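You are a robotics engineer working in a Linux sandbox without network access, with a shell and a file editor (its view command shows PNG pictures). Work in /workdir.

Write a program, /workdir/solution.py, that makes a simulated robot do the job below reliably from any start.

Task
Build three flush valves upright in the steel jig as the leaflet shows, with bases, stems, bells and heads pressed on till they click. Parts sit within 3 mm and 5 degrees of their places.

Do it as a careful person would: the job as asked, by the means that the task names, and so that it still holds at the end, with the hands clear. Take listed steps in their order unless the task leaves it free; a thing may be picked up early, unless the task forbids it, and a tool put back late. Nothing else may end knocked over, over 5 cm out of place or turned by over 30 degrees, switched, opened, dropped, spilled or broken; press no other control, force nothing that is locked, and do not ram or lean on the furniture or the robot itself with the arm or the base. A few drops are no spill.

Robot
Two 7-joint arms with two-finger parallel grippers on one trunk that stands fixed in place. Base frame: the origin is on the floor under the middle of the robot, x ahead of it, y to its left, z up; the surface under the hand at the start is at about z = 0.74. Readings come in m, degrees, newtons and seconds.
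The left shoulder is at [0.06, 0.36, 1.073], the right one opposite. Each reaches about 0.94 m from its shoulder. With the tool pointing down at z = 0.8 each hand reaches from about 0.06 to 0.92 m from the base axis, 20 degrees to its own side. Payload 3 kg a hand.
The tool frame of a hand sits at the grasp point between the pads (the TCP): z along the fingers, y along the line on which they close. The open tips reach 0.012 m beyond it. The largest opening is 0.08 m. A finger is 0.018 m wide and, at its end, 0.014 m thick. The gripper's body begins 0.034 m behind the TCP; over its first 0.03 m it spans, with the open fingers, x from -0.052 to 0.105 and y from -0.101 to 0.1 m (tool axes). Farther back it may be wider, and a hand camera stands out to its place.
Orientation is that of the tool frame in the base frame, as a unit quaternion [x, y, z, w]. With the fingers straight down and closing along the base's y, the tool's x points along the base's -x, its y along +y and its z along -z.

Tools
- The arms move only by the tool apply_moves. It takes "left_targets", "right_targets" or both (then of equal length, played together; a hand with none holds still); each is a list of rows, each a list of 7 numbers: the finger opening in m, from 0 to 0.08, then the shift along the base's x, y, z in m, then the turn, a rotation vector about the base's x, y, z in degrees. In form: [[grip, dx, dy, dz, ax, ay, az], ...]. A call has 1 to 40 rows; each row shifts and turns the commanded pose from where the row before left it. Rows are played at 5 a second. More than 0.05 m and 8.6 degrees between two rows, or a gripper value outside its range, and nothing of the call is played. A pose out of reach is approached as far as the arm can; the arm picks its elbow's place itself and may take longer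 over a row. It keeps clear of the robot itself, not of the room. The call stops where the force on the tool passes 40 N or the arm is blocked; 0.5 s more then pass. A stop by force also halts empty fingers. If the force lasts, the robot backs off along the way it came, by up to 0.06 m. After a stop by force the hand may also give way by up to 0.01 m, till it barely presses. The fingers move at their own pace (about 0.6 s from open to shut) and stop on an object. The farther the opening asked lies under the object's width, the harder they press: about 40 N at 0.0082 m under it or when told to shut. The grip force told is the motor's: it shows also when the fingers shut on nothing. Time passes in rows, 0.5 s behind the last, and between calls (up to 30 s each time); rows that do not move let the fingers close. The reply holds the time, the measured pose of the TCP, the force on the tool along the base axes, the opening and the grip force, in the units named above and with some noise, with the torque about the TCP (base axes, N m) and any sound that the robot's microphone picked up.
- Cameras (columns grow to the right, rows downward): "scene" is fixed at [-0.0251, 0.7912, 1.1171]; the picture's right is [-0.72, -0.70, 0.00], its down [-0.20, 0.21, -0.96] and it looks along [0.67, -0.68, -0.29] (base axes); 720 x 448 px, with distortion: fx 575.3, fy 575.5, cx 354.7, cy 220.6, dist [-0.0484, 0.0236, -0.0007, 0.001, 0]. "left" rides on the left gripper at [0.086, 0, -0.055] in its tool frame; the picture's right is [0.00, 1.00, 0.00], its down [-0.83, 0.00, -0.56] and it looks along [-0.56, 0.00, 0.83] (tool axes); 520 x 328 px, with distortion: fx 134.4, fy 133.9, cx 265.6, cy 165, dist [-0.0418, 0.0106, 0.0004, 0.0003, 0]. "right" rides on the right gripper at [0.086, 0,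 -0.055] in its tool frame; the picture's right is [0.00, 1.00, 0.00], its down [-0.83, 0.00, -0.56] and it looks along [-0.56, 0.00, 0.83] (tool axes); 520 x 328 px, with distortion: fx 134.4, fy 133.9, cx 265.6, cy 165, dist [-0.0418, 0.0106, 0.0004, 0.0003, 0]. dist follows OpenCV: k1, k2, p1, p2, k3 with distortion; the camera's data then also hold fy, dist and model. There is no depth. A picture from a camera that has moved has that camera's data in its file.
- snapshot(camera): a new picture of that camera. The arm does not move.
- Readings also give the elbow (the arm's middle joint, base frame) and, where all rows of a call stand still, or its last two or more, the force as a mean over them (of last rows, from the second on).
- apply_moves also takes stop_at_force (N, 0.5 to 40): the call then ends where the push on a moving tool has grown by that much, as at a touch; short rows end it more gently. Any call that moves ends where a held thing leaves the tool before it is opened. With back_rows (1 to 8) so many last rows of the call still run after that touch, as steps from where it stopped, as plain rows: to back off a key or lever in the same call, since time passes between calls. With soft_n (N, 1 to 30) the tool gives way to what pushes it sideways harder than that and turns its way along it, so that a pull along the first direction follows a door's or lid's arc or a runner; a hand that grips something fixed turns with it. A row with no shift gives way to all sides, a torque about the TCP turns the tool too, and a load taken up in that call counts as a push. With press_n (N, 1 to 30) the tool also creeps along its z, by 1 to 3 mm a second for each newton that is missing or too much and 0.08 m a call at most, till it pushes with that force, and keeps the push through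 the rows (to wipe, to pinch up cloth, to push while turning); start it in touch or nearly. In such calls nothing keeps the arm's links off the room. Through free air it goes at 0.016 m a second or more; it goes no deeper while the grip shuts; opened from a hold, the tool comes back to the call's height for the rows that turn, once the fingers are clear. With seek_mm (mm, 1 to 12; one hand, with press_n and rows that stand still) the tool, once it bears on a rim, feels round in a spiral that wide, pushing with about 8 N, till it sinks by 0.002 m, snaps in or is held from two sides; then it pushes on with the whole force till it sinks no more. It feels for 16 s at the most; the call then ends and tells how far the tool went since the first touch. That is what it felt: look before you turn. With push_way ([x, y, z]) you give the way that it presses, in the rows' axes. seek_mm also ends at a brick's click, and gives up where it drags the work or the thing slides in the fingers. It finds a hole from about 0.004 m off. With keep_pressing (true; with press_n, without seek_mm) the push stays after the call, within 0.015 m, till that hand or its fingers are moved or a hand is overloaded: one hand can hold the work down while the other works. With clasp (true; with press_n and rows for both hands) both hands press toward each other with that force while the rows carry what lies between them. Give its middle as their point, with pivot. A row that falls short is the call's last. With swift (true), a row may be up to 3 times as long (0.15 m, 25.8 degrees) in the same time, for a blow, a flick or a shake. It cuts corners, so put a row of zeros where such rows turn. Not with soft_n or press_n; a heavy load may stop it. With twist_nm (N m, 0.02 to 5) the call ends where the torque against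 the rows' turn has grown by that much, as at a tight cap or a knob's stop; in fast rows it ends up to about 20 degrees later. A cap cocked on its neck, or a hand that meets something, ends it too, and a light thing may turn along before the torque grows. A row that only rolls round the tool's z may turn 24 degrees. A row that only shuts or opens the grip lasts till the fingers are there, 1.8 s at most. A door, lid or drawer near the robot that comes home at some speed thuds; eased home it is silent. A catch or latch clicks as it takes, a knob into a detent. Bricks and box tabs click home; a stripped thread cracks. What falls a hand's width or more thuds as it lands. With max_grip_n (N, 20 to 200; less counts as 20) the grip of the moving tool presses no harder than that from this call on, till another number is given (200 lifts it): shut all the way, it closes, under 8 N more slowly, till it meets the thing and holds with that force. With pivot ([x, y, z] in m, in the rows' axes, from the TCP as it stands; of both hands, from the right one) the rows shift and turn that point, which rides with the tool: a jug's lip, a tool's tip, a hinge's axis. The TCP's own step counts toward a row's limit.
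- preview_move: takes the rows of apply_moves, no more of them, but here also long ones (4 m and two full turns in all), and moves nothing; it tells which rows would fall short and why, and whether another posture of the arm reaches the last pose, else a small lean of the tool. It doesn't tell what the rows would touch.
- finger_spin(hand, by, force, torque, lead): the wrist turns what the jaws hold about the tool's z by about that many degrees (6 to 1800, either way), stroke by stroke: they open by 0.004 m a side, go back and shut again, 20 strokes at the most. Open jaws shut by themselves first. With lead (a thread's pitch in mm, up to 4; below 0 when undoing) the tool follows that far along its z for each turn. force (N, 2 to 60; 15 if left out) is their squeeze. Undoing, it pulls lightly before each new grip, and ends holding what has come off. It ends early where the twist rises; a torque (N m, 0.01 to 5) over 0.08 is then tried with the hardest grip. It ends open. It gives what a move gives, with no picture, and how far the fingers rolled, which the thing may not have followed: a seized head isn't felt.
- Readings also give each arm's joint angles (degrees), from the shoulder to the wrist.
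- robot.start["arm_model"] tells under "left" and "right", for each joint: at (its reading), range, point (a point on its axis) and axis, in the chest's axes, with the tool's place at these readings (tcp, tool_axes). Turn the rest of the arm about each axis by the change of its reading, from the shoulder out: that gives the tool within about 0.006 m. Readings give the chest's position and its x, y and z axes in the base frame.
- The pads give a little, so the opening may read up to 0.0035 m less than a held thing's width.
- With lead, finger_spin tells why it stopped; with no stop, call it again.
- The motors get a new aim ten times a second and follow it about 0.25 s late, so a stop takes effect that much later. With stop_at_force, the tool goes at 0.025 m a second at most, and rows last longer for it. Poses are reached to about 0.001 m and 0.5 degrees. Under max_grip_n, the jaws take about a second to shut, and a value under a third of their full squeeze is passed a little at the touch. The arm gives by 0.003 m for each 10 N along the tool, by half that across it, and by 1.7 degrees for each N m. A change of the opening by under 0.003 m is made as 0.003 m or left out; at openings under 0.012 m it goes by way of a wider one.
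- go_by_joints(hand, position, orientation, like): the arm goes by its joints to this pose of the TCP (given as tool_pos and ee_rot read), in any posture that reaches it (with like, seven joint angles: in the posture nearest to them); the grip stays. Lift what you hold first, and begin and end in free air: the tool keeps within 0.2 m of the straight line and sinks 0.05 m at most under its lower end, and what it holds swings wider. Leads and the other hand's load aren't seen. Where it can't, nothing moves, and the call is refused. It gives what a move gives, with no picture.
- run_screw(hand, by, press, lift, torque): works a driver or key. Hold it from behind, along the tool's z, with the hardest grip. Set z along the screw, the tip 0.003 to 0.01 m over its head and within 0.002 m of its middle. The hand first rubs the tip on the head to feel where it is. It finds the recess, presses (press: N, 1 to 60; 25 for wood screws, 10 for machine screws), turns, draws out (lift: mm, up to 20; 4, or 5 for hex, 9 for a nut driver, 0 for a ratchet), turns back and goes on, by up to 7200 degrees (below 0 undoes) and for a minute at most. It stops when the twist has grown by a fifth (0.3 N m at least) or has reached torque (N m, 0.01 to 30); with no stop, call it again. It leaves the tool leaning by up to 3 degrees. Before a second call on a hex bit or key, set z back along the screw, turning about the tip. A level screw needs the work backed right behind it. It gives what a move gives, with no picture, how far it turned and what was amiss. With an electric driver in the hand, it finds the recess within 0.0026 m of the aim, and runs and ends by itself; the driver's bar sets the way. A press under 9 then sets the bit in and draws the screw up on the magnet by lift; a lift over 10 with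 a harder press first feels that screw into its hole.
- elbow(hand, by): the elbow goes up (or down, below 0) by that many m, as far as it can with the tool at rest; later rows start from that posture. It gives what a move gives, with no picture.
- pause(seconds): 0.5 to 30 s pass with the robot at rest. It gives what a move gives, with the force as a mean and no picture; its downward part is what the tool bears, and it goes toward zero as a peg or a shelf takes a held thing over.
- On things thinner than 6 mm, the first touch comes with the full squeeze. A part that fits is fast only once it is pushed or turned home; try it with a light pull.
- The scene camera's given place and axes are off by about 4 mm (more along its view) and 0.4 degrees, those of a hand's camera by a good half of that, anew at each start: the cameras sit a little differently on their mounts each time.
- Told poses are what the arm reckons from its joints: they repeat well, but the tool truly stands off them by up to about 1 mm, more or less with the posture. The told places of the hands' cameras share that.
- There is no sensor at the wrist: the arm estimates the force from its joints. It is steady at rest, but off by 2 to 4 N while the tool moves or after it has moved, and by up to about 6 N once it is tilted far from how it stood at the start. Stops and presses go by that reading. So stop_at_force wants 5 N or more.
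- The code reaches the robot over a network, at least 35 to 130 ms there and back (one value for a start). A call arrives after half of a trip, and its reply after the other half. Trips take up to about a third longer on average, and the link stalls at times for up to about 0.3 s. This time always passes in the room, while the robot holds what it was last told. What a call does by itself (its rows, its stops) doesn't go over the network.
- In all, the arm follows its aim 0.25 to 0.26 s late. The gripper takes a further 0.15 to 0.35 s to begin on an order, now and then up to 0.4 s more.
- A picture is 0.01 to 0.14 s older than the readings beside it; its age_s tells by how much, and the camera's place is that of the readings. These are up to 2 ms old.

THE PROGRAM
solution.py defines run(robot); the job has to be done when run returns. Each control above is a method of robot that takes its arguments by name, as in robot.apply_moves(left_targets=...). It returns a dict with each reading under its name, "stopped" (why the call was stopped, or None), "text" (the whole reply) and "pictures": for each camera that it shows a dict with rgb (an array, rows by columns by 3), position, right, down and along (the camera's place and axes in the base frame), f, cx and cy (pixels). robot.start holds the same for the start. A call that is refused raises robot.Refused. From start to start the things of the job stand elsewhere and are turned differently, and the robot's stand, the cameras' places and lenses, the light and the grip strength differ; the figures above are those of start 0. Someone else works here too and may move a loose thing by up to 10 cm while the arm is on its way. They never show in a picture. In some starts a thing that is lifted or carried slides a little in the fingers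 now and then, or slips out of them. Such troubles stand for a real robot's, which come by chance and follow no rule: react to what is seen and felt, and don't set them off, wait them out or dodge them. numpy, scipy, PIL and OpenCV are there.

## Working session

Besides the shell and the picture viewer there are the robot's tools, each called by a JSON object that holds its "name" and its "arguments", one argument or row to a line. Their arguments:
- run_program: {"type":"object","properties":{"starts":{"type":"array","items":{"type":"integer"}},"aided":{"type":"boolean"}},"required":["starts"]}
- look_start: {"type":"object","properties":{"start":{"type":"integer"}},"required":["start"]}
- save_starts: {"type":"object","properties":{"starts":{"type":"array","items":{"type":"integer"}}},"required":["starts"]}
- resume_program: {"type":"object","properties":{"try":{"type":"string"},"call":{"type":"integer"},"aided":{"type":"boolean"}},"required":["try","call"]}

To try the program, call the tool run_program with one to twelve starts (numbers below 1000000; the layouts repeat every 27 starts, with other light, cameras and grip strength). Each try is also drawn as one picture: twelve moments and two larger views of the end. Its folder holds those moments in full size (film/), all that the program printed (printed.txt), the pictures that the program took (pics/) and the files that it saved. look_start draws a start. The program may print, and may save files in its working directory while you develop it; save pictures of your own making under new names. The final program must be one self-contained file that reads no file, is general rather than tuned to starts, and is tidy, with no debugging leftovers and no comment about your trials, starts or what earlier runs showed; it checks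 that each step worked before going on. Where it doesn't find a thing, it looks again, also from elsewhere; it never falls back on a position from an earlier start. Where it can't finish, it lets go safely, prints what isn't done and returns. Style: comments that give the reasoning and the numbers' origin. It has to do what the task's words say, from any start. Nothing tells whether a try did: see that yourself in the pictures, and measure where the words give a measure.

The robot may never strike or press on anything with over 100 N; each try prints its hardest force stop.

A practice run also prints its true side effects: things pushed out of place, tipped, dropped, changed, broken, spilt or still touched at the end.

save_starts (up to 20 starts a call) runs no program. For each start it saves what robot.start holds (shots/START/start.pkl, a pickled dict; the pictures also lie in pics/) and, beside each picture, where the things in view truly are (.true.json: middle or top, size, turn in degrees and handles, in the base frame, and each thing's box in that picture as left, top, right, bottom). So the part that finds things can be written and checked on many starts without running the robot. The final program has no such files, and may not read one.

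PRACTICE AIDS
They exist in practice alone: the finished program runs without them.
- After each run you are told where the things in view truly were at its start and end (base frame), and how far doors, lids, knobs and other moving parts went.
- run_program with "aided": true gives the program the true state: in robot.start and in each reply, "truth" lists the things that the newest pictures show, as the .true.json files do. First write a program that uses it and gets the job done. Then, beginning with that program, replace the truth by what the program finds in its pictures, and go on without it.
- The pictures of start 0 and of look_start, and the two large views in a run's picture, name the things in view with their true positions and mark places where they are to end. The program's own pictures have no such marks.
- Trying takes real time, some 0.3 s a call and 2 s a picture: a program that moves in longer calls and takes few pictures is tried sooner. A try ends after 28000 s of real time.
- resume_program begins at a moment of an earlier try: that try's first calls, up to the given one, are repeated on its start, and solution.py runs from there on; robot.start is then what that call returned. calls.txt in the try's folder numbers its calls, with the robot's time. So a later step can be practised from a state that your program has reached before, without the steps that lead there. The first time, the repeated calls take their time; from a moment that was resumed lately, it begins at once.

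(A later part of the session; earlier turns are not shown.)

```bash
cd /workdir && cat src/p_job.py; cat devtail.py
```

```text
# ---------------------------------------------------------------- the job

RETRIES = np.array([0 * X, 0 * X, X, -X, Y, -Y]) * 2.5 * MM     # sideways offsets for a part that won't go in


class Job:
    """Takes the parts to their seats, checks each step, and recovers from what goes wrong."""

    def __init__(self, robot):
        self.bench = Bench(robot)
        self.world, self.arm = self.bench.world, self.bench.arms[0]
        self.heading = None                     # the hold that the hand is on its way to
        self.remarks = []

    # ------------------------------------------------------------ taking

    def approach(self, hold):
        """Bring the open hand to where its straight way to a hold begins."""
        self.arm, self.heading = hold.arm, hold
        self.bench.use(hold.arm)
        hold.arm.fingers(hold.opening)
        hold.arm.travel(self.world, hold.empty.q, hold.empty.poses[-1])

    def home_in(self, part, hold):
        """Come near a part, looking at it on the way. Returns the tool pose that suits where it really lies."""
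        arm, kind, known = self.arm, part.shape, self.world.without(part).things
        planned, views, stops, motion = Thing(kind, part.pose), [], hold.empty.poses[::-1], np.eye(4)
        for T in stops + [shifted(hold.pose, 0.04 * unit(pos(stops[-1]) - pos(hold.pose)))]:
            if views:
                arm.line(motion @ T, 0.012)
            views.append(arm.look())
            seen = refind(planned, views, known, at_rest(kind))
            latest, count = support(seen, visible_edges(seen, views[-1:], known))
            note("seen", self, seen, views, planned.pose, latest, count)
            if seen.seen > 25:
                part.pose = pose(pos(seen.pose), frame(axis(seen.pose), axis(planned.pose, 0))) if kind.round else seen.pose
            motion = part.pose @ inv(planned.pose)
            astray = norm(pos(motion @ hold.pose) - pos(hold.pose)) > 0.007 or norm(rotvec(rot(motion))) > np.radians(12)
            if count > 25 and (latest < 0.25 or seen.support < (0.45 if astray else 0.3) or not colour_suits(seen, views[-1:])):
                self.refute(part, "is not where it was")
            if astray:
                self.heading = None
                raise Hindrance(f"the {kind.name} lies otherwise than planned for")
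        return motion @ hold.pose

    def close_on(self, part, hold, T):
        """Feel the way to the tool pose T and grip. Tells whether the part is between the fingers."""
        arm = self.arm
        touched = arm.feel(T, 7)
        if norm(pos(arm.pose) - pos(T)) > 0.004:
            touched = arm.feel(T, 10)
        if norm(pos(arm.pose) - pos(T)) > 0.004:
            raise Trouble(f"the fingers met something on the way to the {part.shape.name}")
        if not touched:
            arm.settle(T)
        for _ in range(3):
            arm.fingers(hold.width - SEATS[part.shape].squeeze)
            arm.rows(np.zeros((2, 6)))
            note("grip", arm, part, T)
            excess = arm.gap - hold.width + MM                  # the pads give by about 1 mm
            if -0.004 < excess < 0.003 and arm.squeeze > 2:
                return True
            arm.fingers(hold.opening)
            if excess < 0:
                break
            arm.rows([np.r_[1.5 * MM * (axis(part.pose) if part.shape is BASE else Z), 0, 0, 0]])      # a tip has caught a flange or a holder
        return False

    def refute(self, part, reason):
        self.bench.remove(part)
        self.bench.refuted.append(part)
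        raise Trouble(f"the {part.shape.name} {reason}")

    def take(self, part, hold):
        """Grip a part and lift it into free air."""
        self.approach(hold)
        if not self.close_on(part, hold, self.home_in(part, hold)):
            self.refute(part, "did not come between the fingers")
        arm, shift, self.heading = self.arm, pos(self.arm.pose) - pos(hold.pose), None
        self.bench.remove(part)
        arm.held = SimpleNamespace(shape=part.shape, pose=inv(arm.pose) @ part.pose, width=arm.gap, opening=hold.opening)
        turned = rot(arm.pose)
        for T in hold.lifting.poses:
            arm.line(pose(pos(T) + shift, turned), 0.012)

    def measure(self):
        """See how the part sits in the fingers, also with the other arm if that is watching. Returns the pictures."""
        arm = self.arm
        views = [arm.look()] + [other.look() for other in self.bench.arms if other is not arm and not other.parked]
        part = refind(arm.part, views, self.world.things + [arm.hand], in_hand(arm.part, arm.pose))
        note("held", arm, part, views)
        arm.held.pose = inv(arm.pose) @ part.pose
        return views

    # ------------------------------------------------------------ putting

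    def bring(self, place, watched=False):
        """Carry the part to above its place; if it has slid in the fingers, by a way that suits that."""
        arm, goal, arrived = self.arm, place.part.pose, False
        for _ in range(6):
            self.measure()
            if apart(arm.held.shape, arm.held.pose, place.grip) > 0.008:
                self.bench.use(arm)
                place, arrived = self.bench.planner().place_held(arm, [goal]), False
                if place is None:
                    break
            if arrived:
                arm.line(shifted(self.aim(goal), self.height_over(goal) * Z), 0.01)
                return
            self.heading, arrived = place, True
            arm.travel(self.world, place.lowering.q, place.lowering.poses[-1])
            if watched:
                self.bench.post(arm, goal)
        raise Hindrance(f"the {arm.held.shape.name} has slid too far in the fingers")

    def aim(self, goal):
        """The tool pose that brings the held part to the goal; a round part keeps its spin."""
        held = self.arm.held
        if held.shape.round:
            goal = pose(pos(goal), frame(axis(goal), axis(self.arm.part.pose, 0)))
        return goal @ inv(held.pose)

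    def height_over(self, goal):
        return pos(self.arm.part.pose)[2] - pos(goal)[2]

    def sight(self, socket):
        """The held part's seat as the pictures show it beside the part, so that the arm's and the cameras' errors cancel."""
        views = self.measure()
        arm, part = self.arm, self.arm.part
        seat, under = self.bench.seat(part.shape, socket), self.bench.under(part.shape, socket)
        seen, lean = Thing(under.shape, under.pose), 0.5 if under.shape is STEM else 0.01       # a stem stands loose in its base
        for view in views[1:]:
            view.mount = view.mount.loosened()
        fit([part, seen], views, self.world.without(under).things + [part, seen, arm.hand], (4, 3, 2, 2),
            [in_hand(part, arm.pose), doubt_of((1.2, 1.2, 0.1), (lean, lean, 0.01))], [view.mount for view in views[1:]])
        mouth = pos(seat) + SEATS[part.shape].entry * Z
        shift = carry(seen.pose @ inv(under.pose), mouth[None])[0] - mouth
        note("sight", arm, seen, part, views, shift)
        arm.held.pose = inv(arm.pose) @ part.pose
        return shifted(seat, shift * (seen.support > 0.25))

    def descend(self, goal, enough):
        """Down by feel till the part is within `enough` of the goal's height, or blocked. Tells which."""
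        arm = self.arm
        for _ in range(6):
            before = self.height_over(goal)
            arm.feel(shifted(arm.pose, -(before + 0.006) * Z), 8, 0.005 if before > 0.04 else 0.002)
            note("touch", arm, goal)
            if self.height_over(goal) < enough:
                return True
            if self.height_over(goal) > before - MM:
                break
        return False

    def press(self, seat, clicks):
        """Push harder and harder till it clicks. The fits take up to 25 N, the reading is off by up to 6 N,
        and the arm gives by up to 0.8 mm a newton."""
        arm, rest = self.arm, self.arm.force[2]
        for newtons in (27, 33, 36):
            if arm.clicks > clicks:
                break
            arm.line(shifted(arm.pose, -(self.height_over(seat) + 0.028) * Z), 0.0012,
                     stop_at_force=float(np.clip(newtons - arm.force[2], 10, 39)), may_stop=True)
            note("press", arm, seat)
            for _ in range(4):
                if (push := arm.force[2] - rest) > 4:
                    arm.rows([[0, 0, push * 0.4 * MM, 0, 0, 0]])
        if arm.clicks > clicks and self.height_over(seat) > 0.004:      # the robot has backed off, and lifted the valve
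            self.descend(seat, 0.004)

    def insert(self, socket):
        """Lower the held part into its seat, and press it till it clicks if it is one that does."""
        arm, kind = self.arm, self.arm.held.shape
        spec, seat, clicks = SEATS[kind], self.bench.seat(kind, socket), arm.clicks
        height = spec.entry + 0.005
        arm.line(shifted(self.aim(seat), height * Z), 0.01)
        for attempt, offset in enumerate(RETRIES):
            if attempt == 1 and kind is not STEM:
                self.bench.post(arm, seat)
            seat = self.sight(socket)
            above = shifted(self.aim(seat), offset + height * Z)
            if angle(axis(above), axis(arm.pose)) > 0.4 or angle(axis(above, 0), axis(arm.pose, 0)) > 0.4 or norm(pos(above) - pos(arm.pose)) > 0.002:
                arm.feel(above, 15)
            arm.settle(above, pos(arm.held.pose))
            note("above", arm, seat)
            if self.descend(seat, spec.drop + spec.fit + 0.002):
                if not spec.fit:
                    return
                self.press(seat, clicks)
            if arm.clicks > clicks:
                return
            height = self.height_over(seat) + 0.008
            arm.line(shifted(arm.pose, 0.008 * Z), 0.003)
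        raise Trouble(f"the {kind.name} does not go home")

    def withdraw(self, *things, over=TABLE):
        """Back the hand out into free air, past these things too."""
        arm = self.arm
        load = moved(arm.held.pose, arm.held.shape.skin) if arm.held else None
        leads = [[0.02 * Z], [0.03 * unit(Z - axis(arm.pose))]] if arm.held else empty_leads(arm.pose)
        way = way_out(arm, self.world.including(*things), arm.pose, arm.q, arm.gap, leads, load, True, over)
        if way is None:
            arm.feel(shifted(arm.pose, 0.06 * unit(Z - axis(arm.pose) * (not arm.held))), 15)
        for T in way.poses if way else ():
            arm.line(T, 0.012)

    def let_go(self, opening):
        """Open the fingers and back out."""
        parts, self.arm.held, self.heading = [self.arm.part] if self.arm.held else [], None, None
        self.arm.fingers(opening)
        self.bench.use(self.arm)
        self.withdraw(*parts)

    def set_down(self, place):
        """Put the held part on the bench, and see where it comes to rest."""
        arm, goal = self.arm, place.part.pose
        self.bring(place)
        arm.line(shifted(self.aim(goal), 0.012 * Z), 0.01)
        self.descend(goal, 0.004)
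        part = Thing(arm.held.shape, shifted(arm.part.pose, -self.height_over(goal) * Z))
        self.let_go(arm.held.opening)
        views = [arm.look()]
        seen = refind(part, views, self.world.things, at_rest(part.shape))
        note("placed", arm, seen, views, part.pose)
        if seen.support < 0.35 or not colour_suits(seen, views):
            raise Trouble(f"the {part.shape.name} is not where it was put")
        self.bench.add(seen)

    def fix(self, place, socket):
        """Seat the held part and let go. A click shows that it is home; a ring is looked at."""
        kind, opening = self.arm.held.shape, self.arm.held.opening
        self.bring(place, kind is STEM)         # a stem's pin has the least play, and is far from the fingers
        clicks = self.arm.clicks
        try:
            self.insert(socket)
        except Trouble:
            if not SEATS[kind].fit or self.arm.clicks == clicks:        # what has clicked must never be lifted again
                raise
        if SEATS[kind].fit:
            self.bench.install(kind, socket)
        self.let_go(opening)
        if not SEATS[kind].fit:
            self.bench.inspect(kind, socket)
        if (kind, socket) not in self.bench.built:
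            raise (Trouble if kind in self.bench.lacking() else Hindrance)(f"the {kind.name} has missed its seat")

    def turn_head(self, head, degrees):
        """Turn a head that is already on, by its sleeve."""
        world = self.bench.planner().world.without(head)
        options = sorted((hold for arm in self.bench.arms for hold in holds(arm, world, HEAD, head.pose)), key=lambda hold: hold.cost)
        hold = next((hold for hold in options if hold.empty), None)
        if hold:
            self.approach(hold)
            for T in hold.empty.poses[-2::-1]:
                hold.arm.line(T, 0.012)
            if self.close_on(head, hold, hold.pose):
                hold.arm.line(about(pos(head.pose), pose(0 * Z, turn(Z, degrees))) @ hold.arm.pose)
            self.let_go(hold.opening)

    def true_up(self, socket):
        """Look at a finished valve. Its head shows whether it stands right; a loop that points astray is turned."""
        head, seat = self.bench.built[HEAD, socket], self.bench.seat(HEAD, socket)
        for last in (False, False, True):
            views = self.bench.look_around(pos(seat) + 0.02 * axis(seat, 0), -0.03, 1.1)
            seen = refind(Thing(HEAD, seat), views, self.world.without(head).things, doubt_of((2, 2, 1), (1, 1, 10), lever=pos(seat) - head.middle))
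            astray = np.degrees(rotvec(rot(seen.pose) @ rot(seat).T)[2])
            note("head", seen, views, seat)
            if seen.support < 0.3 or abs(astray) < 2.5 or last:
                break
            head.pose = seen.pose
            self.turn_head(head, -astray)
        if seen.support < 0.3 or abs(astray) > 5 or norm(pos(seen.pose) - pos(seat)) > 0.004:
            self.remarks.append(f"Valve {SOCKETS.index(socket) + 1} from the left does not look right.")

    # ------------------------------------------------------------ the order of work

    def advance(self, kind, socket):
        """Make one move towards seating a part of this kind. False if there is none to make."""
        bench, seat = self.bench, self.bench.seat(kind, socket)
        for part in bench.lying_at(seat):
            if part.shape is kind and not SEATS[kind].fit:      # a ring may have fallen home by itself
                bench.remove(part)
                bench.inspect(kind, socket)
        if (kind, socket) in bench.built:
            return True
        parts = bench.lying_at(seat) or [part for part in bench.loose if part.shape is kind]
        if parts and parts[0].shape is not kind:
            move, arrives = bench.planner().aside(parts[0]), False
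        else:
            move, arrives = bench.planner().towards(parts, shifted(seat, SEATS[kind].drop * Z))
        note("plan", move, arrives)
        if move:
            self.take(move.part, move.pick)
            if arrives:
                self.fix(move.place, socket)
            else:
                self.set_down(move.place)
        return bool(move)

    def recover(self, look):
        """Free the hand, and look at the place again if something may have moved."""
        arm, point = self.arm, pos(self.arm.pose)
        if self.heading:
            self.world.shunned.append(self.heading.pose)
        self.heading = None
        self.bench.use(arm)
        if arm.held:
            self.withdraw()
            self.measure()
            planner = self.bench.planner()
            place = planner.place_held(arm, free_places(arm.held.shape, planner.world, planner.spots, arm))
            if place is None:
                raise Trouble(f"there is no place to put the {arm.held.shape.name} down")
            self.set_down(place)
        elif arm.grip < arm.gap + 0.004:
            arm.fingers(arm.gap + 0.012)
        self.withdraw(over=0.98 if look else TABLE)
        if look:
            self.bench.search(point)

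    def attempt(self, step):
        """Do a step, and clear up after it if it fails. Returns what the step does, or None."""
        try:
            return step()
        except Trouble as trouble:
            print(f"Not this time: {trouble}.")
            note("trouble", self, trouble)
            look = not isinstance(trouble, Hindrance)
        for _ in range(3):
            try:
                return self.recover(look)
            except Trouble as trouble:
                print(f"While clearing up: {trouble}.")
                note("trouble", self, trouble)
                look = True
        raise Trouble("the hand can't be freed")

    def build(self):
        """The leaflet's steps in their order: three washers, three bases, three seals, three stems, three bells, three heads."""
        bench = self.bench
        for kind in KINDS:
            effort = dict.fromkeys(bench.open_sockets(kind), 0)         # moves spent on each socket; one is the rule
            while sockets := [socket for socket in bench.open_sockets(kind) if effort[socket] < 12]:
                if bench.lacking().keys() - bench.lost:
                    self.attempt(functools.partial(bench.search, pos(bench.jig.pose)))
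                socket = min(sockets, key=lambda socket: effort[socket] // 6)
                stuck = self.attempt(functools.partial(self.advance, kind, socket)) is False
                effort[socket] += 6 if stuck else 1
                if stuck:
                    self.world.shunned.clear()
                    for part in [part for part in bench.loose if part.shape is kind]:
                        self.attempt(functools.partial(bench.review, part.middle))
        for socket in SOCKETS:
            if (HEAD, socket) in bench.built:
                self.attempt(functools.partial(self.true_up, socket))

    def finish(self):
        """Leave the hands empty and clear, and say what is not done."""
        with contextlib.suppress(Trouble):
            if self.arm.held:
                self.arm.feel(shifted(self.arm.pose, (TABLE - pos(self.arm.pose)[2]) * Z), 6)
                self.let_go(self.arm.held.opening)
        for arm in self.bench.arms:
            with contextlib.suppress(Trouble):
                self.bench.use(arm)
        for number, socket in enumerate(SOCKETS, 1):
            if undone := [kind.name for kind in KINDS if (kind, socket) not in self.bench.built]:
                self.remarks.append(f"Valve {number} from the left lacks its {', '.join(undone)}.")
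        print("\n".join(self.remarks) or "All three valves are built.")


def run(robot):
    job = Job(robot)
    try:
        job.bench.survey()
        note("survey", job.bench)
        job.build()
    except Trouble as trouble:
        print(f"Giving up: {trouble}.")
    job.finish()
import time, pickle
np.set_printoptions(precision=1,suppress=True,linewidth=220)
DEV=SimpleNamespace(t0=time.time(),n=0,truth=[],clock=0,log=open('log.txt','w'),calls=0,reply={},tries='',bench=None)
_run=run
_bi=Bench.__init__
def _binit(self,robot): _bi(self,robot); DEV.bench=self
Bench.__init__=_binit
def run(robot):
    def wrap(name):
        f=getattr(robot,name)
        def g(**k):
            DEV.calls+=1
            try: r=f(**k)
            except robot.Refused as e: DEV.calls-=1; note('REFUSED',name,str(e)[:100],np.array(k.get('position',0))*1e3,np.array(k.get('like',0))); raise
            t=r.get('truth')
            if t: DEV.truth=t['things'] if isinstance(t,dict) else t
            if name!='snapshot': DEV.reply=r; DEV.clock=r.get('clock',0)
            h=[x for x in r['text'].split('\n') if 'heard' in x]
            if h: note('HEARD',name[:5],h[0][6:])
            if r['stopped'] and 'changed by as much' not in r['stopped']: note('STOPPED',name,r['stopped'][:200])
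            return r
        setattr(robot,name,g)
    for n in('snapshot','apply_moves','go_by_joints','pause'): wrap(n)
    DEV.robot=robot
    try: _run(robot)
    except Exception:
        import traceback; print(traceback.format_exc()[-700:]); note('CRASH',traceback.format_exc())
    note('end','real %d s'%(time.time()-DEV.t0))
def terr(t):
    c=[x for x in DEV.truth if t.shape.name in x['name']]
    if not c: return ''
    x=min(c,key=lambda x:norm(t.middle-x['centre'])); return 'err%s/%d'%((t.middle-x['centre'])*1e3,x['tilt']) if norm(t.middle-x['centre'])<.1 else ''
def draw(view,things,k=1.5):
    im=cv2.resize(view.rgb[:,:,::-1],None,fx=k,fy=k,interpolation=cv2.INTER_CUBIC)
    for t in things:
        for v,p,tg in visible_edges(t,[view],things+[a.hand for a in DEV.bench.arms if a.held]):
            P=carry(t.pose,p);o,s,*_=view.measure(P,tg@rot(t.pose).T,2*MM)
            for u,oo,ss in zip(view.project(P)[1],o,s):
                cv2.circle(im,tuple(np.round(((u+.5)*k-.5)*16).astype(int)),12,(0,255,0) if abs(oo)<1 and ss>1.2 else (0,0,255),-1,cv2.LINE_AA,4)
    return im
def state(views=(),things=(),**more):
    b=DEV.bench; T=lambda t:(t.shape.name,t.pose)
    return dict(world=[T(t) for t in b.world.things],loose=[T(t) for t in b.loose],things=[T(t) for t in things],truth=DEV.truth,call=DEV.calls,
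      arms={a.side:dict(q=a.q,pose=a.pose,gap=a.gap,held=a.held and T(a.held),error=a.mount.error,expected=a.mount.expected,doubt=a.mount.doubt,bench=np.median(a.mount.bench)) for a in b.arms},
      views=[dict(told=v.told,focal=v.focal,centre=v.centre,dist=v.dist,png=cv2.imencode('.png',v.rgb)[1],open=np.packbits(v.open),error=v.mount.error,bench=np.median(v.mount.bench)) for v in views],**more)
def save(tag,views,things,show=-1,**more):
    DEV.n+=1; cv2.imwrite('d%03d_%s.jpg'%(DEV.n,tag),draw(views[show],things)); pickle.dump(state(views,things,**more),open('s%03d.pkl'%DEV.n,'wb')); return '#%d'%DEV.n
def delta(A,B,R=np.eye(3)): return np.r_[(pos(A)-pos(B))@R*1e3,np.degrees(rotvec(rot(A)@rot(B).T))@R]
def gd(h):
    T=inv(h.grip); return '%s h%d p%d%s'%(h.arm.side,T[2,3]*1e3,-np.sign(T[2,0]+1e-9)*angle(-Z,axis(T)),'E'*int(abs(T[2,1])>.5))
def sup(t): return 'sup %.2f/%d'%(t.support,t.seen)
def unspun(t,ref): return pose(pos(t.pose),frame(axis(t.pose),axis(ref,0))) if t.shape.round else t.pose
def note(tag,*a):
    if tag=='survey':
        b=a[0]; out=[(t.shape.name,round(float(t.support),2)) for t in b.loose if t.support<.5],len(b.loose),'jig',pos(b.jig.pose)[:2]*1e3,*[(x.mount.error-x.mount.expected)*[1e3,1e3,1e3,57,57,57] for x in b.arms]
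    elif tag=='plan':
        p,arr=a; pickle.dump(state(),open('plan%04d.pkl'%DEV.calls,'wb'))
        out=('none',) if p is None else ('-----',p.part.shape.name,gd(p.pick),'cost %.1f'%p.cost,'' if arr else 'ASIDE to %s'%(p.place.part.middle[:2]*1e3),p.part.middle*1e3,'call %d real %d s'%(DEV.calls,time.time()-DEV.t0))
    elif tag=='seen':
        job,part,views,planned,latest,count=a
        out=save(tag,views,[part],prior=planned),part.shape.name,'sup %.2f %.2f/%d'%(part.support,latest,count),delta(unspun(part,planned),planned),terr(part),DEV.tries
    elif tag=='grip':
        arm,part,T=a; out='gap %.1f'%(arm.gap*1e3),arm.squeeze,delta(arm.pose,T),arm.force
    elif tag=='tries':
        p,t=a; best=max(t,key=lambda x:x.support-min(.07,5*apart(p.shape,x.pose,p.pose)))
        alt=[x for x in t if apart(x.shape,x.pose,best.pose)>.002 and (x is t[0] or x.support>best.support-.04)]
        DEV.tries=' '.join('%s%.2f@%d'%('*'*(x is t[0]),x.support,apart(x.shape,x.pose,best.pose)*1e3) for x in alt[:3]); return
    elif tag=='held':
        arm,part,views=a; out=save(tag,views,[part],prior=arm.part.pose),part.shape.name,sup(part),delta(inv(arm.pose)@unspun(part,arm.part.pose),arm.held.pose),terr(part),DEV.tries,'W'*(len(views)-1)
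    elif tag=='sight':
        arm,seen,part,views,shift=a; out=sup(seen),shift[:2]*1e3,terr(seen),'| held',delta(inv(arm.pose)@part.pose,arm.held.pose),terr(part),*[(v.mount.error-v.mount.expected)[:3]*1e3 for v in views[1:]]
    elif tag in('above','touch','press'):
        arm,seat=a; P=arm.pose@arm.held.pose; out=arm.held.shape.name,(pos(P)-pos(seat))*1e3,'F',arm.force,'STOP' if DEV.reply['stopped'] else ''
    elif tag=='placed':
        arm,part,views,seat=a; out=save(tag,views,[part],prior=seat),part.shape.name,sup(part),delta(unspun(part,seat),seat),terr(part)
    elif tag=='inspect':
        part,views,off=a; out=save(tag,views,[part]),part.shape.name,sup(part),off*1e3,'tilt %.1f'%angle(axis(part.pose),Z),terr(part)
    elif tag=='head':
        part,views,seat=a; out=save(tag,views,[part]),sup(part),delta(part.pose,seat),terr(part),DEV.tries
    elif tag=='post':
        arm,h=a; out=('parked',) if arm.parked else ('dist %d'%(norm(pos(arm.pose@CAMERA)-pos(h.part.pose))*1e3),'along %.2f'%dot(unit(pos(arm.pose@CAMERA)-pos(h.part.pose)),axis(h.pose,1)))
    elif tag=='furniture':
        t,probe=a; out=t.shape.name,sup(probe),delta(probe.pose,t.pose)[[0,1,5]]
    elif tag=='check':
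        part,probe,views=a
        if probe.support>.5 and apart(part.shape,part.pose,probe.pose)<.003: return
        out=part.shape.name,sup(probe),'moved %.1f'%(apart(part.shape,part.pose,probe.pose)*1e3),terr(probe)
    elif tag=='found':
        part,views=a; v=nearest(views,part.middle,1) or views; out=save(tag,views,[part],views.index(v[0])),part.shape.name,sup(part),part.middle*1e3,'tilt %d'%angle(axis(part.pose),Z),terr(part)
    elif tag=='trouble':
        job,t=a; pickle.dump(state(),open('trouble%04d.pkl'%DEV.calls,'wb')); out='TROUBLE',t,'call',DEV.calls,pos(job.arm.pose)*1e3
    else: out=a
    print('%d'%DEV.clock,tag,*out,file=DEV.log,flush=True)
```

```bash
cd /workdir && cut -c1-190 runs/029_start15/log.txt | awk 'NR<=110'
```

```text
127 survey [('stem', 0.47)] 18 jig [739.7  60.7] [-0.3 -0.3 -0.  -0.2  0.2 -0.1] [-0.2  0.1  0.   0.1  0.1 -0. ]
127 plan ----- washer left h13 p0 cost 0.9  [616.3 477.7 757.2] call 79 real 115 s
135 seen #1 washer sup 0.72 0.72/49 [ 0.2 -0.4  0.2 -1.  -0.5  0. ] err[-0.4  0.4 -1.6]/0 
138 seen #2 washer sup 0.77 0.70/57 [ 0.4 -0.6  0.5 -0.9 -0.6  0. ] err[-0.3  0.1 -1.3]/0 0.76@2
143 grip gap 63.4 15.6 [-0.1 -0.   0.3 -0.3 -0.   0.2] [-0.8 -0.4 -0.7]
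146 held #3 washer sup 0.71/64 [ 0.1 -0.3 -0.6 -1.  -1.2  0. ] err[-0.6 -0.4 -0.5]/0  
151 held #4 washer sup 0.67/65 [-0.6  0.1 -0.3  0.   0.1 -0. ] err[ 0.3 -0.6 -0.5]/1  
155 held #5 washer sup 0.61/65 [ 0.7 -0.1  0.2 -0.   0.1 -0. ] err[ 0.1  0.5 -0.5]/1  
155 sight sup 0.68/118 [-0.1  0.3]  | held [ 0.1 -0.  -0.1 -0.   0.1 -0. ] err[-0.   0.6 -0.4]/1
158 above washer [ 0.2  0.2 11.2] F [ 0.7 -1.7 -0.6] 
160 touch washer [1.2 0.1 2.4] F [-0.4 -1.6 -0.3] STOP
170 inspect #6 washer sup 0.67/101 [ 0.4  0.5 -0.7] tilt 2.3 err[-0.3  0.4 -1.2]/0
170 plan ----- washer left h12 p0 cost 0.5  [616.6 283.5 757.7] call 115 real 166 s
178 seen #7 washer sup 0.70 0.70/57 [-0.5  0.6  1.3  2.7  2.2 -0. ] err[-0.9  1.   0. ]/0 *0.68@2 0.67@3 0.68@3
180 seen #8 washer sup 0.78 0.74/60 [-0.3  0.5  1.2  2.6  1.5 -0. ] err[-0.6  0.9 -0. ]/0 0.75@2 0.76@2 0.76@2
188 grip gap 63.0 15.2 [ 0.4  0.1 -1.1 -0.1  0.3 -0.4] [-1.2 -0.7 -0.4]
190 held #9 washer sup 0.70/66 [-1.5 -0.5  1.1 -2.  -2.7 -0. ] err[-0.9 -0.8 -1.5]/0 *0.67@2 0.67@4 
195 held #10 washer sup 0.66/66 [ 0.2 -0.   0.1  0.1 -0.1  0. ] err[-1.4 -0.2 -1.5]/3 0.65@2 
198 held #11 washer sup 0.64/66 [ 0.5  0.  -0.6 -0.   0.9 -0. ] err[-1.2  0.5 -0.9]/2  
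198 sight sup 0.67/131 [-0.7  0.6]  | held [ 0.5  0.1 -0.3 -0.   0.4 -0. ] err[-1.   0.9 -0.5]/2
200 above washer [-0.2  0.  12. ] F [0.5 0.3 0.5] 
202 touch washer [-0.2 -0.3  3.8] F [-0.4  0.   1.8] STOP
212 inspect #12 washer sup 0.70/98 [-0.7  0.1 -0.3] tilt 3.2 err[-1.1  0.9 -0.8]/0
212 trouble TROUBLE the washer has missed its seat call 151 [759.4  83.6 880.3]
223 inspect #13 washer sup 0.68/96 [-0.4  0.3 -0.8] tilt 3.1 err[-0.9  1.1 -1.2]/0
223 plan ----- washer left h12 p0 cost 0.4  [739.1  61.1 799.8] call 159 real 222 s
230 seen #14 washer sup 0.61 0.61/58 [0.1 1.8 1.8 4.1 0.4 0.1] err[-0.8  2.7  0.6]/0 *0.58@3 0.58@5 0.58@2
233 seen #15 washer sup 0.69 0.66/59 [-0.2  1.3  1.2  3.1  2.  -0. ] err[-0.9  2.2  0.1]/0 *0.65@2 0.66@2
240 grip gap 59.8 1.2 [-0.5 -0.9  1.5  0.3 -0.3  0. ] [-1.  -0.2  2.8]
241 trouble TROUBLE the washer did not come between the fingers call 173 [738.2  61.3 811.3]
272 furniture jig sup 0.54/1382 [0.4 0.2 0.1]
272 found #16 washer sup 0.80/238 [739.2  61.1 798. ] tilt 1 err[ 0.2  0.1 -3. ]/0
281 inspect #17 washer sup 0.72/96 [-0.7  0.4 -0.9] tilt 2.9 err[-0.2  0.4 -1.2]/0
281 plan ----- washer left h12 p0 cost 0.5  [738.8  61.4 799.8] call 201 real 273 s
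287 seen #18 washer sup 0.64 0.64/57 [-1.3  1.1  1.8  3.8  3.  -0. ] err[-1.4  1.3  0.7]/0 *0.57@4
289 seen #19 washer sup 0.70 0.66/59 [-1.4  1.1  1.9  3.7  3.1 -0. ] err[-1.4  1.3  0.7]/0 *0.65@4 0.67@3 0.68@2
294 grip gap 60.8 0.4 [ 0.1  0.4  1.  -0.2  0.2  0. ] [-2.5 -0.7  1.6]
296 trouble TROUBLE the washer did not come between the fingers call 213 [737.9  62.5 812. ]
328 furniture jig sup 0.54/1356 [0.7 0.3 0. ]
328 found #20 washer sup 0.82/262 [739.7  60.9 797.6] tilt 2 err[ 0.7 -0.1 -3.4]/0
338 inspect #21 washer sup 0.72/96 [-0.7  0.3 -0.3] tilt 2.6 err[ 0.1  0.2 -0.8]/0
338 plan ----- washer left h12 p0 cost 0.5  [739.1  61.2 800.2] call 241 real 326 s
342 seen #22 washer sup 0.63 0.63/55 [-1.5  0.2  1.4  2.3  2.9 -0.1] err[-1.2  0.3  0.6]/0 *0.59@3 0.61@2
345 seen #23 washer sup 0.69 0.66/56 [ 0.  -0.3 -0.3  0.2  2.6 -0.1] err[ 0.3 -0.1 -1.1]/0 0.70@3
352 grip gap 72.4 41.4 [-0.4  0.  -0.2  0.3  0.  -0.4] [-1.5  0.1  0.2]
356 grip gap 72.4 41.5 [-0.8  0.1  1.   0.3 -0.  -0.9] [-3.9  1.  -0.5]
361 grip gap 60.8 0.2 [ 0.1 -0.4  3.2  0.4 -0.  -0.3] [-0.9 -1.1  0.7]
362 trouble TROUBLE the washer did not come between the fingers call 263 [739.4  61.  813.1]
395 furniture jig sup 0.54/1371 [ 0.6  0.4 -0. ]
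395 found #24 washer sup 0.82/241 [739.4  61.1 798. ] tilt 1 err[ 0.4  0.1 -3. ]/0
405 inspect #25 washer sup 0.70/96 [-0.6  0.5 -1.1] tilt 2.1 err[-0.1  0.6 -1.5]/0
405 plan ----- washer left h13 p0 cost 0.4  [616.4 380.6 757.5] call 291 real 399 s
410 seen #26 washer sup 0.67 0.67/52 [-0.  -0.5  1.7  2.5  1.2 -0. ] err[-0.5  0.1  0.2]/0 *0.64@2
412 seen #27 washer sup 0.76 0.73/57 [-0.  -0.2  1.6  2.3  0.9 -0. ] err[-0.5  0.3  0.1]/0 *0.74@2 0.75@2 0.72@4
419 grip gap 63.0 12.3 [ 0.4 -0.6  0.4  0.3  0.1  0.3] [-1.5 -0.8 -0.5]
422 held #28 washer sup 0.72/66 [-0.6  0.1 -0.3 -0.  -2.  -0. ] err[-0.4  0.1  0.2]/0 0.69@2 
427 held #29 washer sup 0.65/66 [-0.1 -0.1  0.7  0.  -1.  -0. ] err[ 0.7  0.1 -0.7]/2 0.63@5 
431 held #30 washer sup 0.67/67 [ 0.9 -0.7 -0.6 -0.5  1.3 -0. ] err[-1.2  0.5 -0.4]/1 0.63@3 
431 sight sup 0.74/126 [0.3 0.2]  | held [-0.1  0.1  0.   0.  -0.1  0. ] err[-1.1  0.6 -0.4]/1
434 above washer [ 0.3  0.3 11.7] F [ 0.  -0.3 -1.3] 
437 touch washer [0.7 0.1 1.5] F [-0.7 -0.4 -0.7] STOP
446 inspect #31 washer sup 0.70/101 [ 1.  -0.3 -0.4] tilt 1.3 err[-0.  -0.3 -0.7]/0
446 plan ----- base left h86 p0 cost 0.8  [824.5 477.1 788.5] call 329 real 447 s
452 seen #32 base sup 0.70 0.70/132 [-0.8  0.7 -0.4  0.5  0.3 -0. ] err[-1.1  0.4  1. ]/0 
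455 seen #33 base sup 0.73 0.69/126 [-0.7  0.9 -0.7  0.7  0.4 -0. ] err[-0.9  0.5  0.7]/0 
462 grip gap 66.2 41.4 [ 0.3  0.7  1.3  0.2 -0.1  0. ] [-0.4 -0.2  5.7]
465 held #34 base sup 0.60/114 [-1.8  1.   0.6 -0.4 -0.8 -0. ] err[-0.2 -0.6 -0.5]/1  
470 held #35 base sup 0.54/116 [ 1.1 -0.4  0.1  0.2  0.3  0. ] err[-0.6  0.9 -0.7]/1  
473 held #36 base sup 0.54/114 [-0.5  0.1 -0.1 -0.  -0.5 -0. ] err[-0.   0.4 -0.9]/1  
473 sight sup 0.62/93 [0.2 0.5]  | held [-0.  0. -0.  0. -0.  0.] err[ 0.   0.4 -0.9]/1
476 above base [ 0.1  0.1 55.3] F [-1.2 -0.3 -1.2] 
480 touch base [ 0.2 -0.7  0.2] F [-0.1  0.5  0.7] STOP
483 HEARD apply  snap
483 press base [ 0.7 -0.7 -0.7] F [-1.5  0.2  1.9] STOP
486 plan ----- base left h86 p0 cost 0.3  [824.1 283.3 788.4] call 362 real 503 s
490 seen #37 base sup 0.65 0.65/133 [ 0.1  0.8 -1.   0.3 -0.4 -0. ] err[-1.1  0.9  0.4]/0 
492 seen #38 base sup 0.69 0.67/128 [ 0.2  1.3 -0.8  0.5 -0.5 -0. ] err[-1.   1.2  0.6]/0 
497 grip gap 67.0 40.8 [ 0.5 -0.7  1.4 -0.  -0.2 -0.4] [-1.9 -2.2  1.1]
500 held #39 base sup 0.54/113 [-0.8  0.2  0.7 -0.1 -0.6 -0. ] err[-0.5  0.8 -0.7]/0  
504 held #40 base sup 0.56/112 [ 0.  -0.9  0.1  0.4  0.3  0. ] err[-1.1  0.8 -0.5]/0  
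507 held #41 base sup 0.57/112 [ 0.5  0.1 -0.2 -0.1  0.1  0. ] err[-0.2  1.2 -0.2]/1  
507 sight sup 0.61/96 [-0.4  0.8]  | held [ 0.   0.1 -0.  -0.1 -0.   0. ] err[-0.2  1.2 -0.2]/1
511 above base [ 0.3  0.4 55.3] F [-1.4  0.  -0.9] 
514 touch base [-0.2  0.6  0.3] F [-1.8 -1.4  0.9] STOP
518 HEARD apply  snap
518 press base [ 0.4  0.1 -1. ] F [-0.7 -1.   3.2] STOP
521 plan ----- base left h86 p0 cost 0.4  [824.5 380.5 788.1] call 392 real 548 s
525 seen #42 base sup 0.64 0.64/132 [-0.7  0.7 -0.4  0.4  0.2 -0. ] err[-1.1  0.9  0.8]/0 0.63@2
527 seen #43 base sup 0.69 0.68/124 [-0.5  1.3 -0.4  0.9 -0.  -0. ] err[-1.   1.2  0.7]/0 
534 grip gap 66.6 40.7 [ 0.3  0.1  1.3 -0.2 -0.   0.1] [-3.2 -1.1 10. ]
538 held #44 base sup 0.58/115 [-1.2  0.7  1.2 -0.3 -0.6  0. ] err[-0.6  0.7 -1.1]/0  
542 held #45 base sup 0.56/113 [ 0.4 -1.2 -0.8  0.8  0.1  0. ] err[-0.5  0.5 -0.2]/0  
545 held #46 base sup 0.55/111 [ 0.3  0.1 -0.1 -0.1  0.1  0. ] err[-0.4  0.7  0.3]/0 0.51@2 
545 sight sup 0.52/72 [ 0.  -0.5]  | held [ 0.   0.1 -0.  -0.1  0.   0. ] err[-0.4  0.7  0.3]/0
547 above base [-0.5 -0.7 56. ] F [-1.3  0.   0.7] 
551 touch base [ 0.6 -0.4  0.8] F [-0.4 -1.5  0.8] STOP
554 HEARD apply  snap
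554 press base [ 0.1 -0.4 -0.6] F [-0.4 -0.1  4.4] STOP
557 plan ----- seal left h10 p0 cost 0.8  [718.4 380.3 760. ] call 424 real 611 s
561 seen #47 seal sup 0.77 0.77/37 [-0.4  1.5 -0.1 -1.3  0.3 -0. ] err[-1.   1.9 -0.1]/0 
563 seen #48 seal sup 0.83 0.72/37 [-0.5  1.4 -0.1 -1.6 -0.7 -0. ] err[-1.1  1.8 -0.1]/0 
568 grip gap 56.9 11.7 [-0.1 -0.  -0.4 -0.3 -0.1 -0.3] [-1.8 -0.3 -0.1]
571 held #49 seal sup 0.62/29 [ 3.2 -0.1 -1.6  2.1  2.2 -0. ] err[-0.9  4.9  1.9]/0 *0.58@3 
576 held #50 seal sup 0.61/29 [ 0.3 -0.7 -0.3 -0.9  0.8  0.1] err[-0.5  5.2  2.5]/2 0.59@8 0.59@3 
579 held #51 seal sup 0.63/29 [-0.6  0.1 -0.1 -0.1  0.   0. ] err[-1.2  4.4  1.8]/2 0.63@4 
579 sight sup 0.59/81 [0.2 0.8] err[-0.2  0.4  0.2]/0 | held [-0.2  0.   0.2 -0.1 -0.1  0. ] err[-1.2  4.2  1.6]/2
582 above seal [-0.3 -0.  40.1] F [-0.9 -0.6  0.2] 
583 touch seal [-0.6  0.  32.6] F [-0.7 -0.9  0.2] STOP
593 inspect #52 seal sup 0.69/47 [ 0.7 -2.  -1.7] tilt 3.0 err[ 1.   0.2 -2.9]/0
593 plan ----- seal left h10 p0 cost 0.4  [718.3 477.5 759.1] call 458 real 659 s
```

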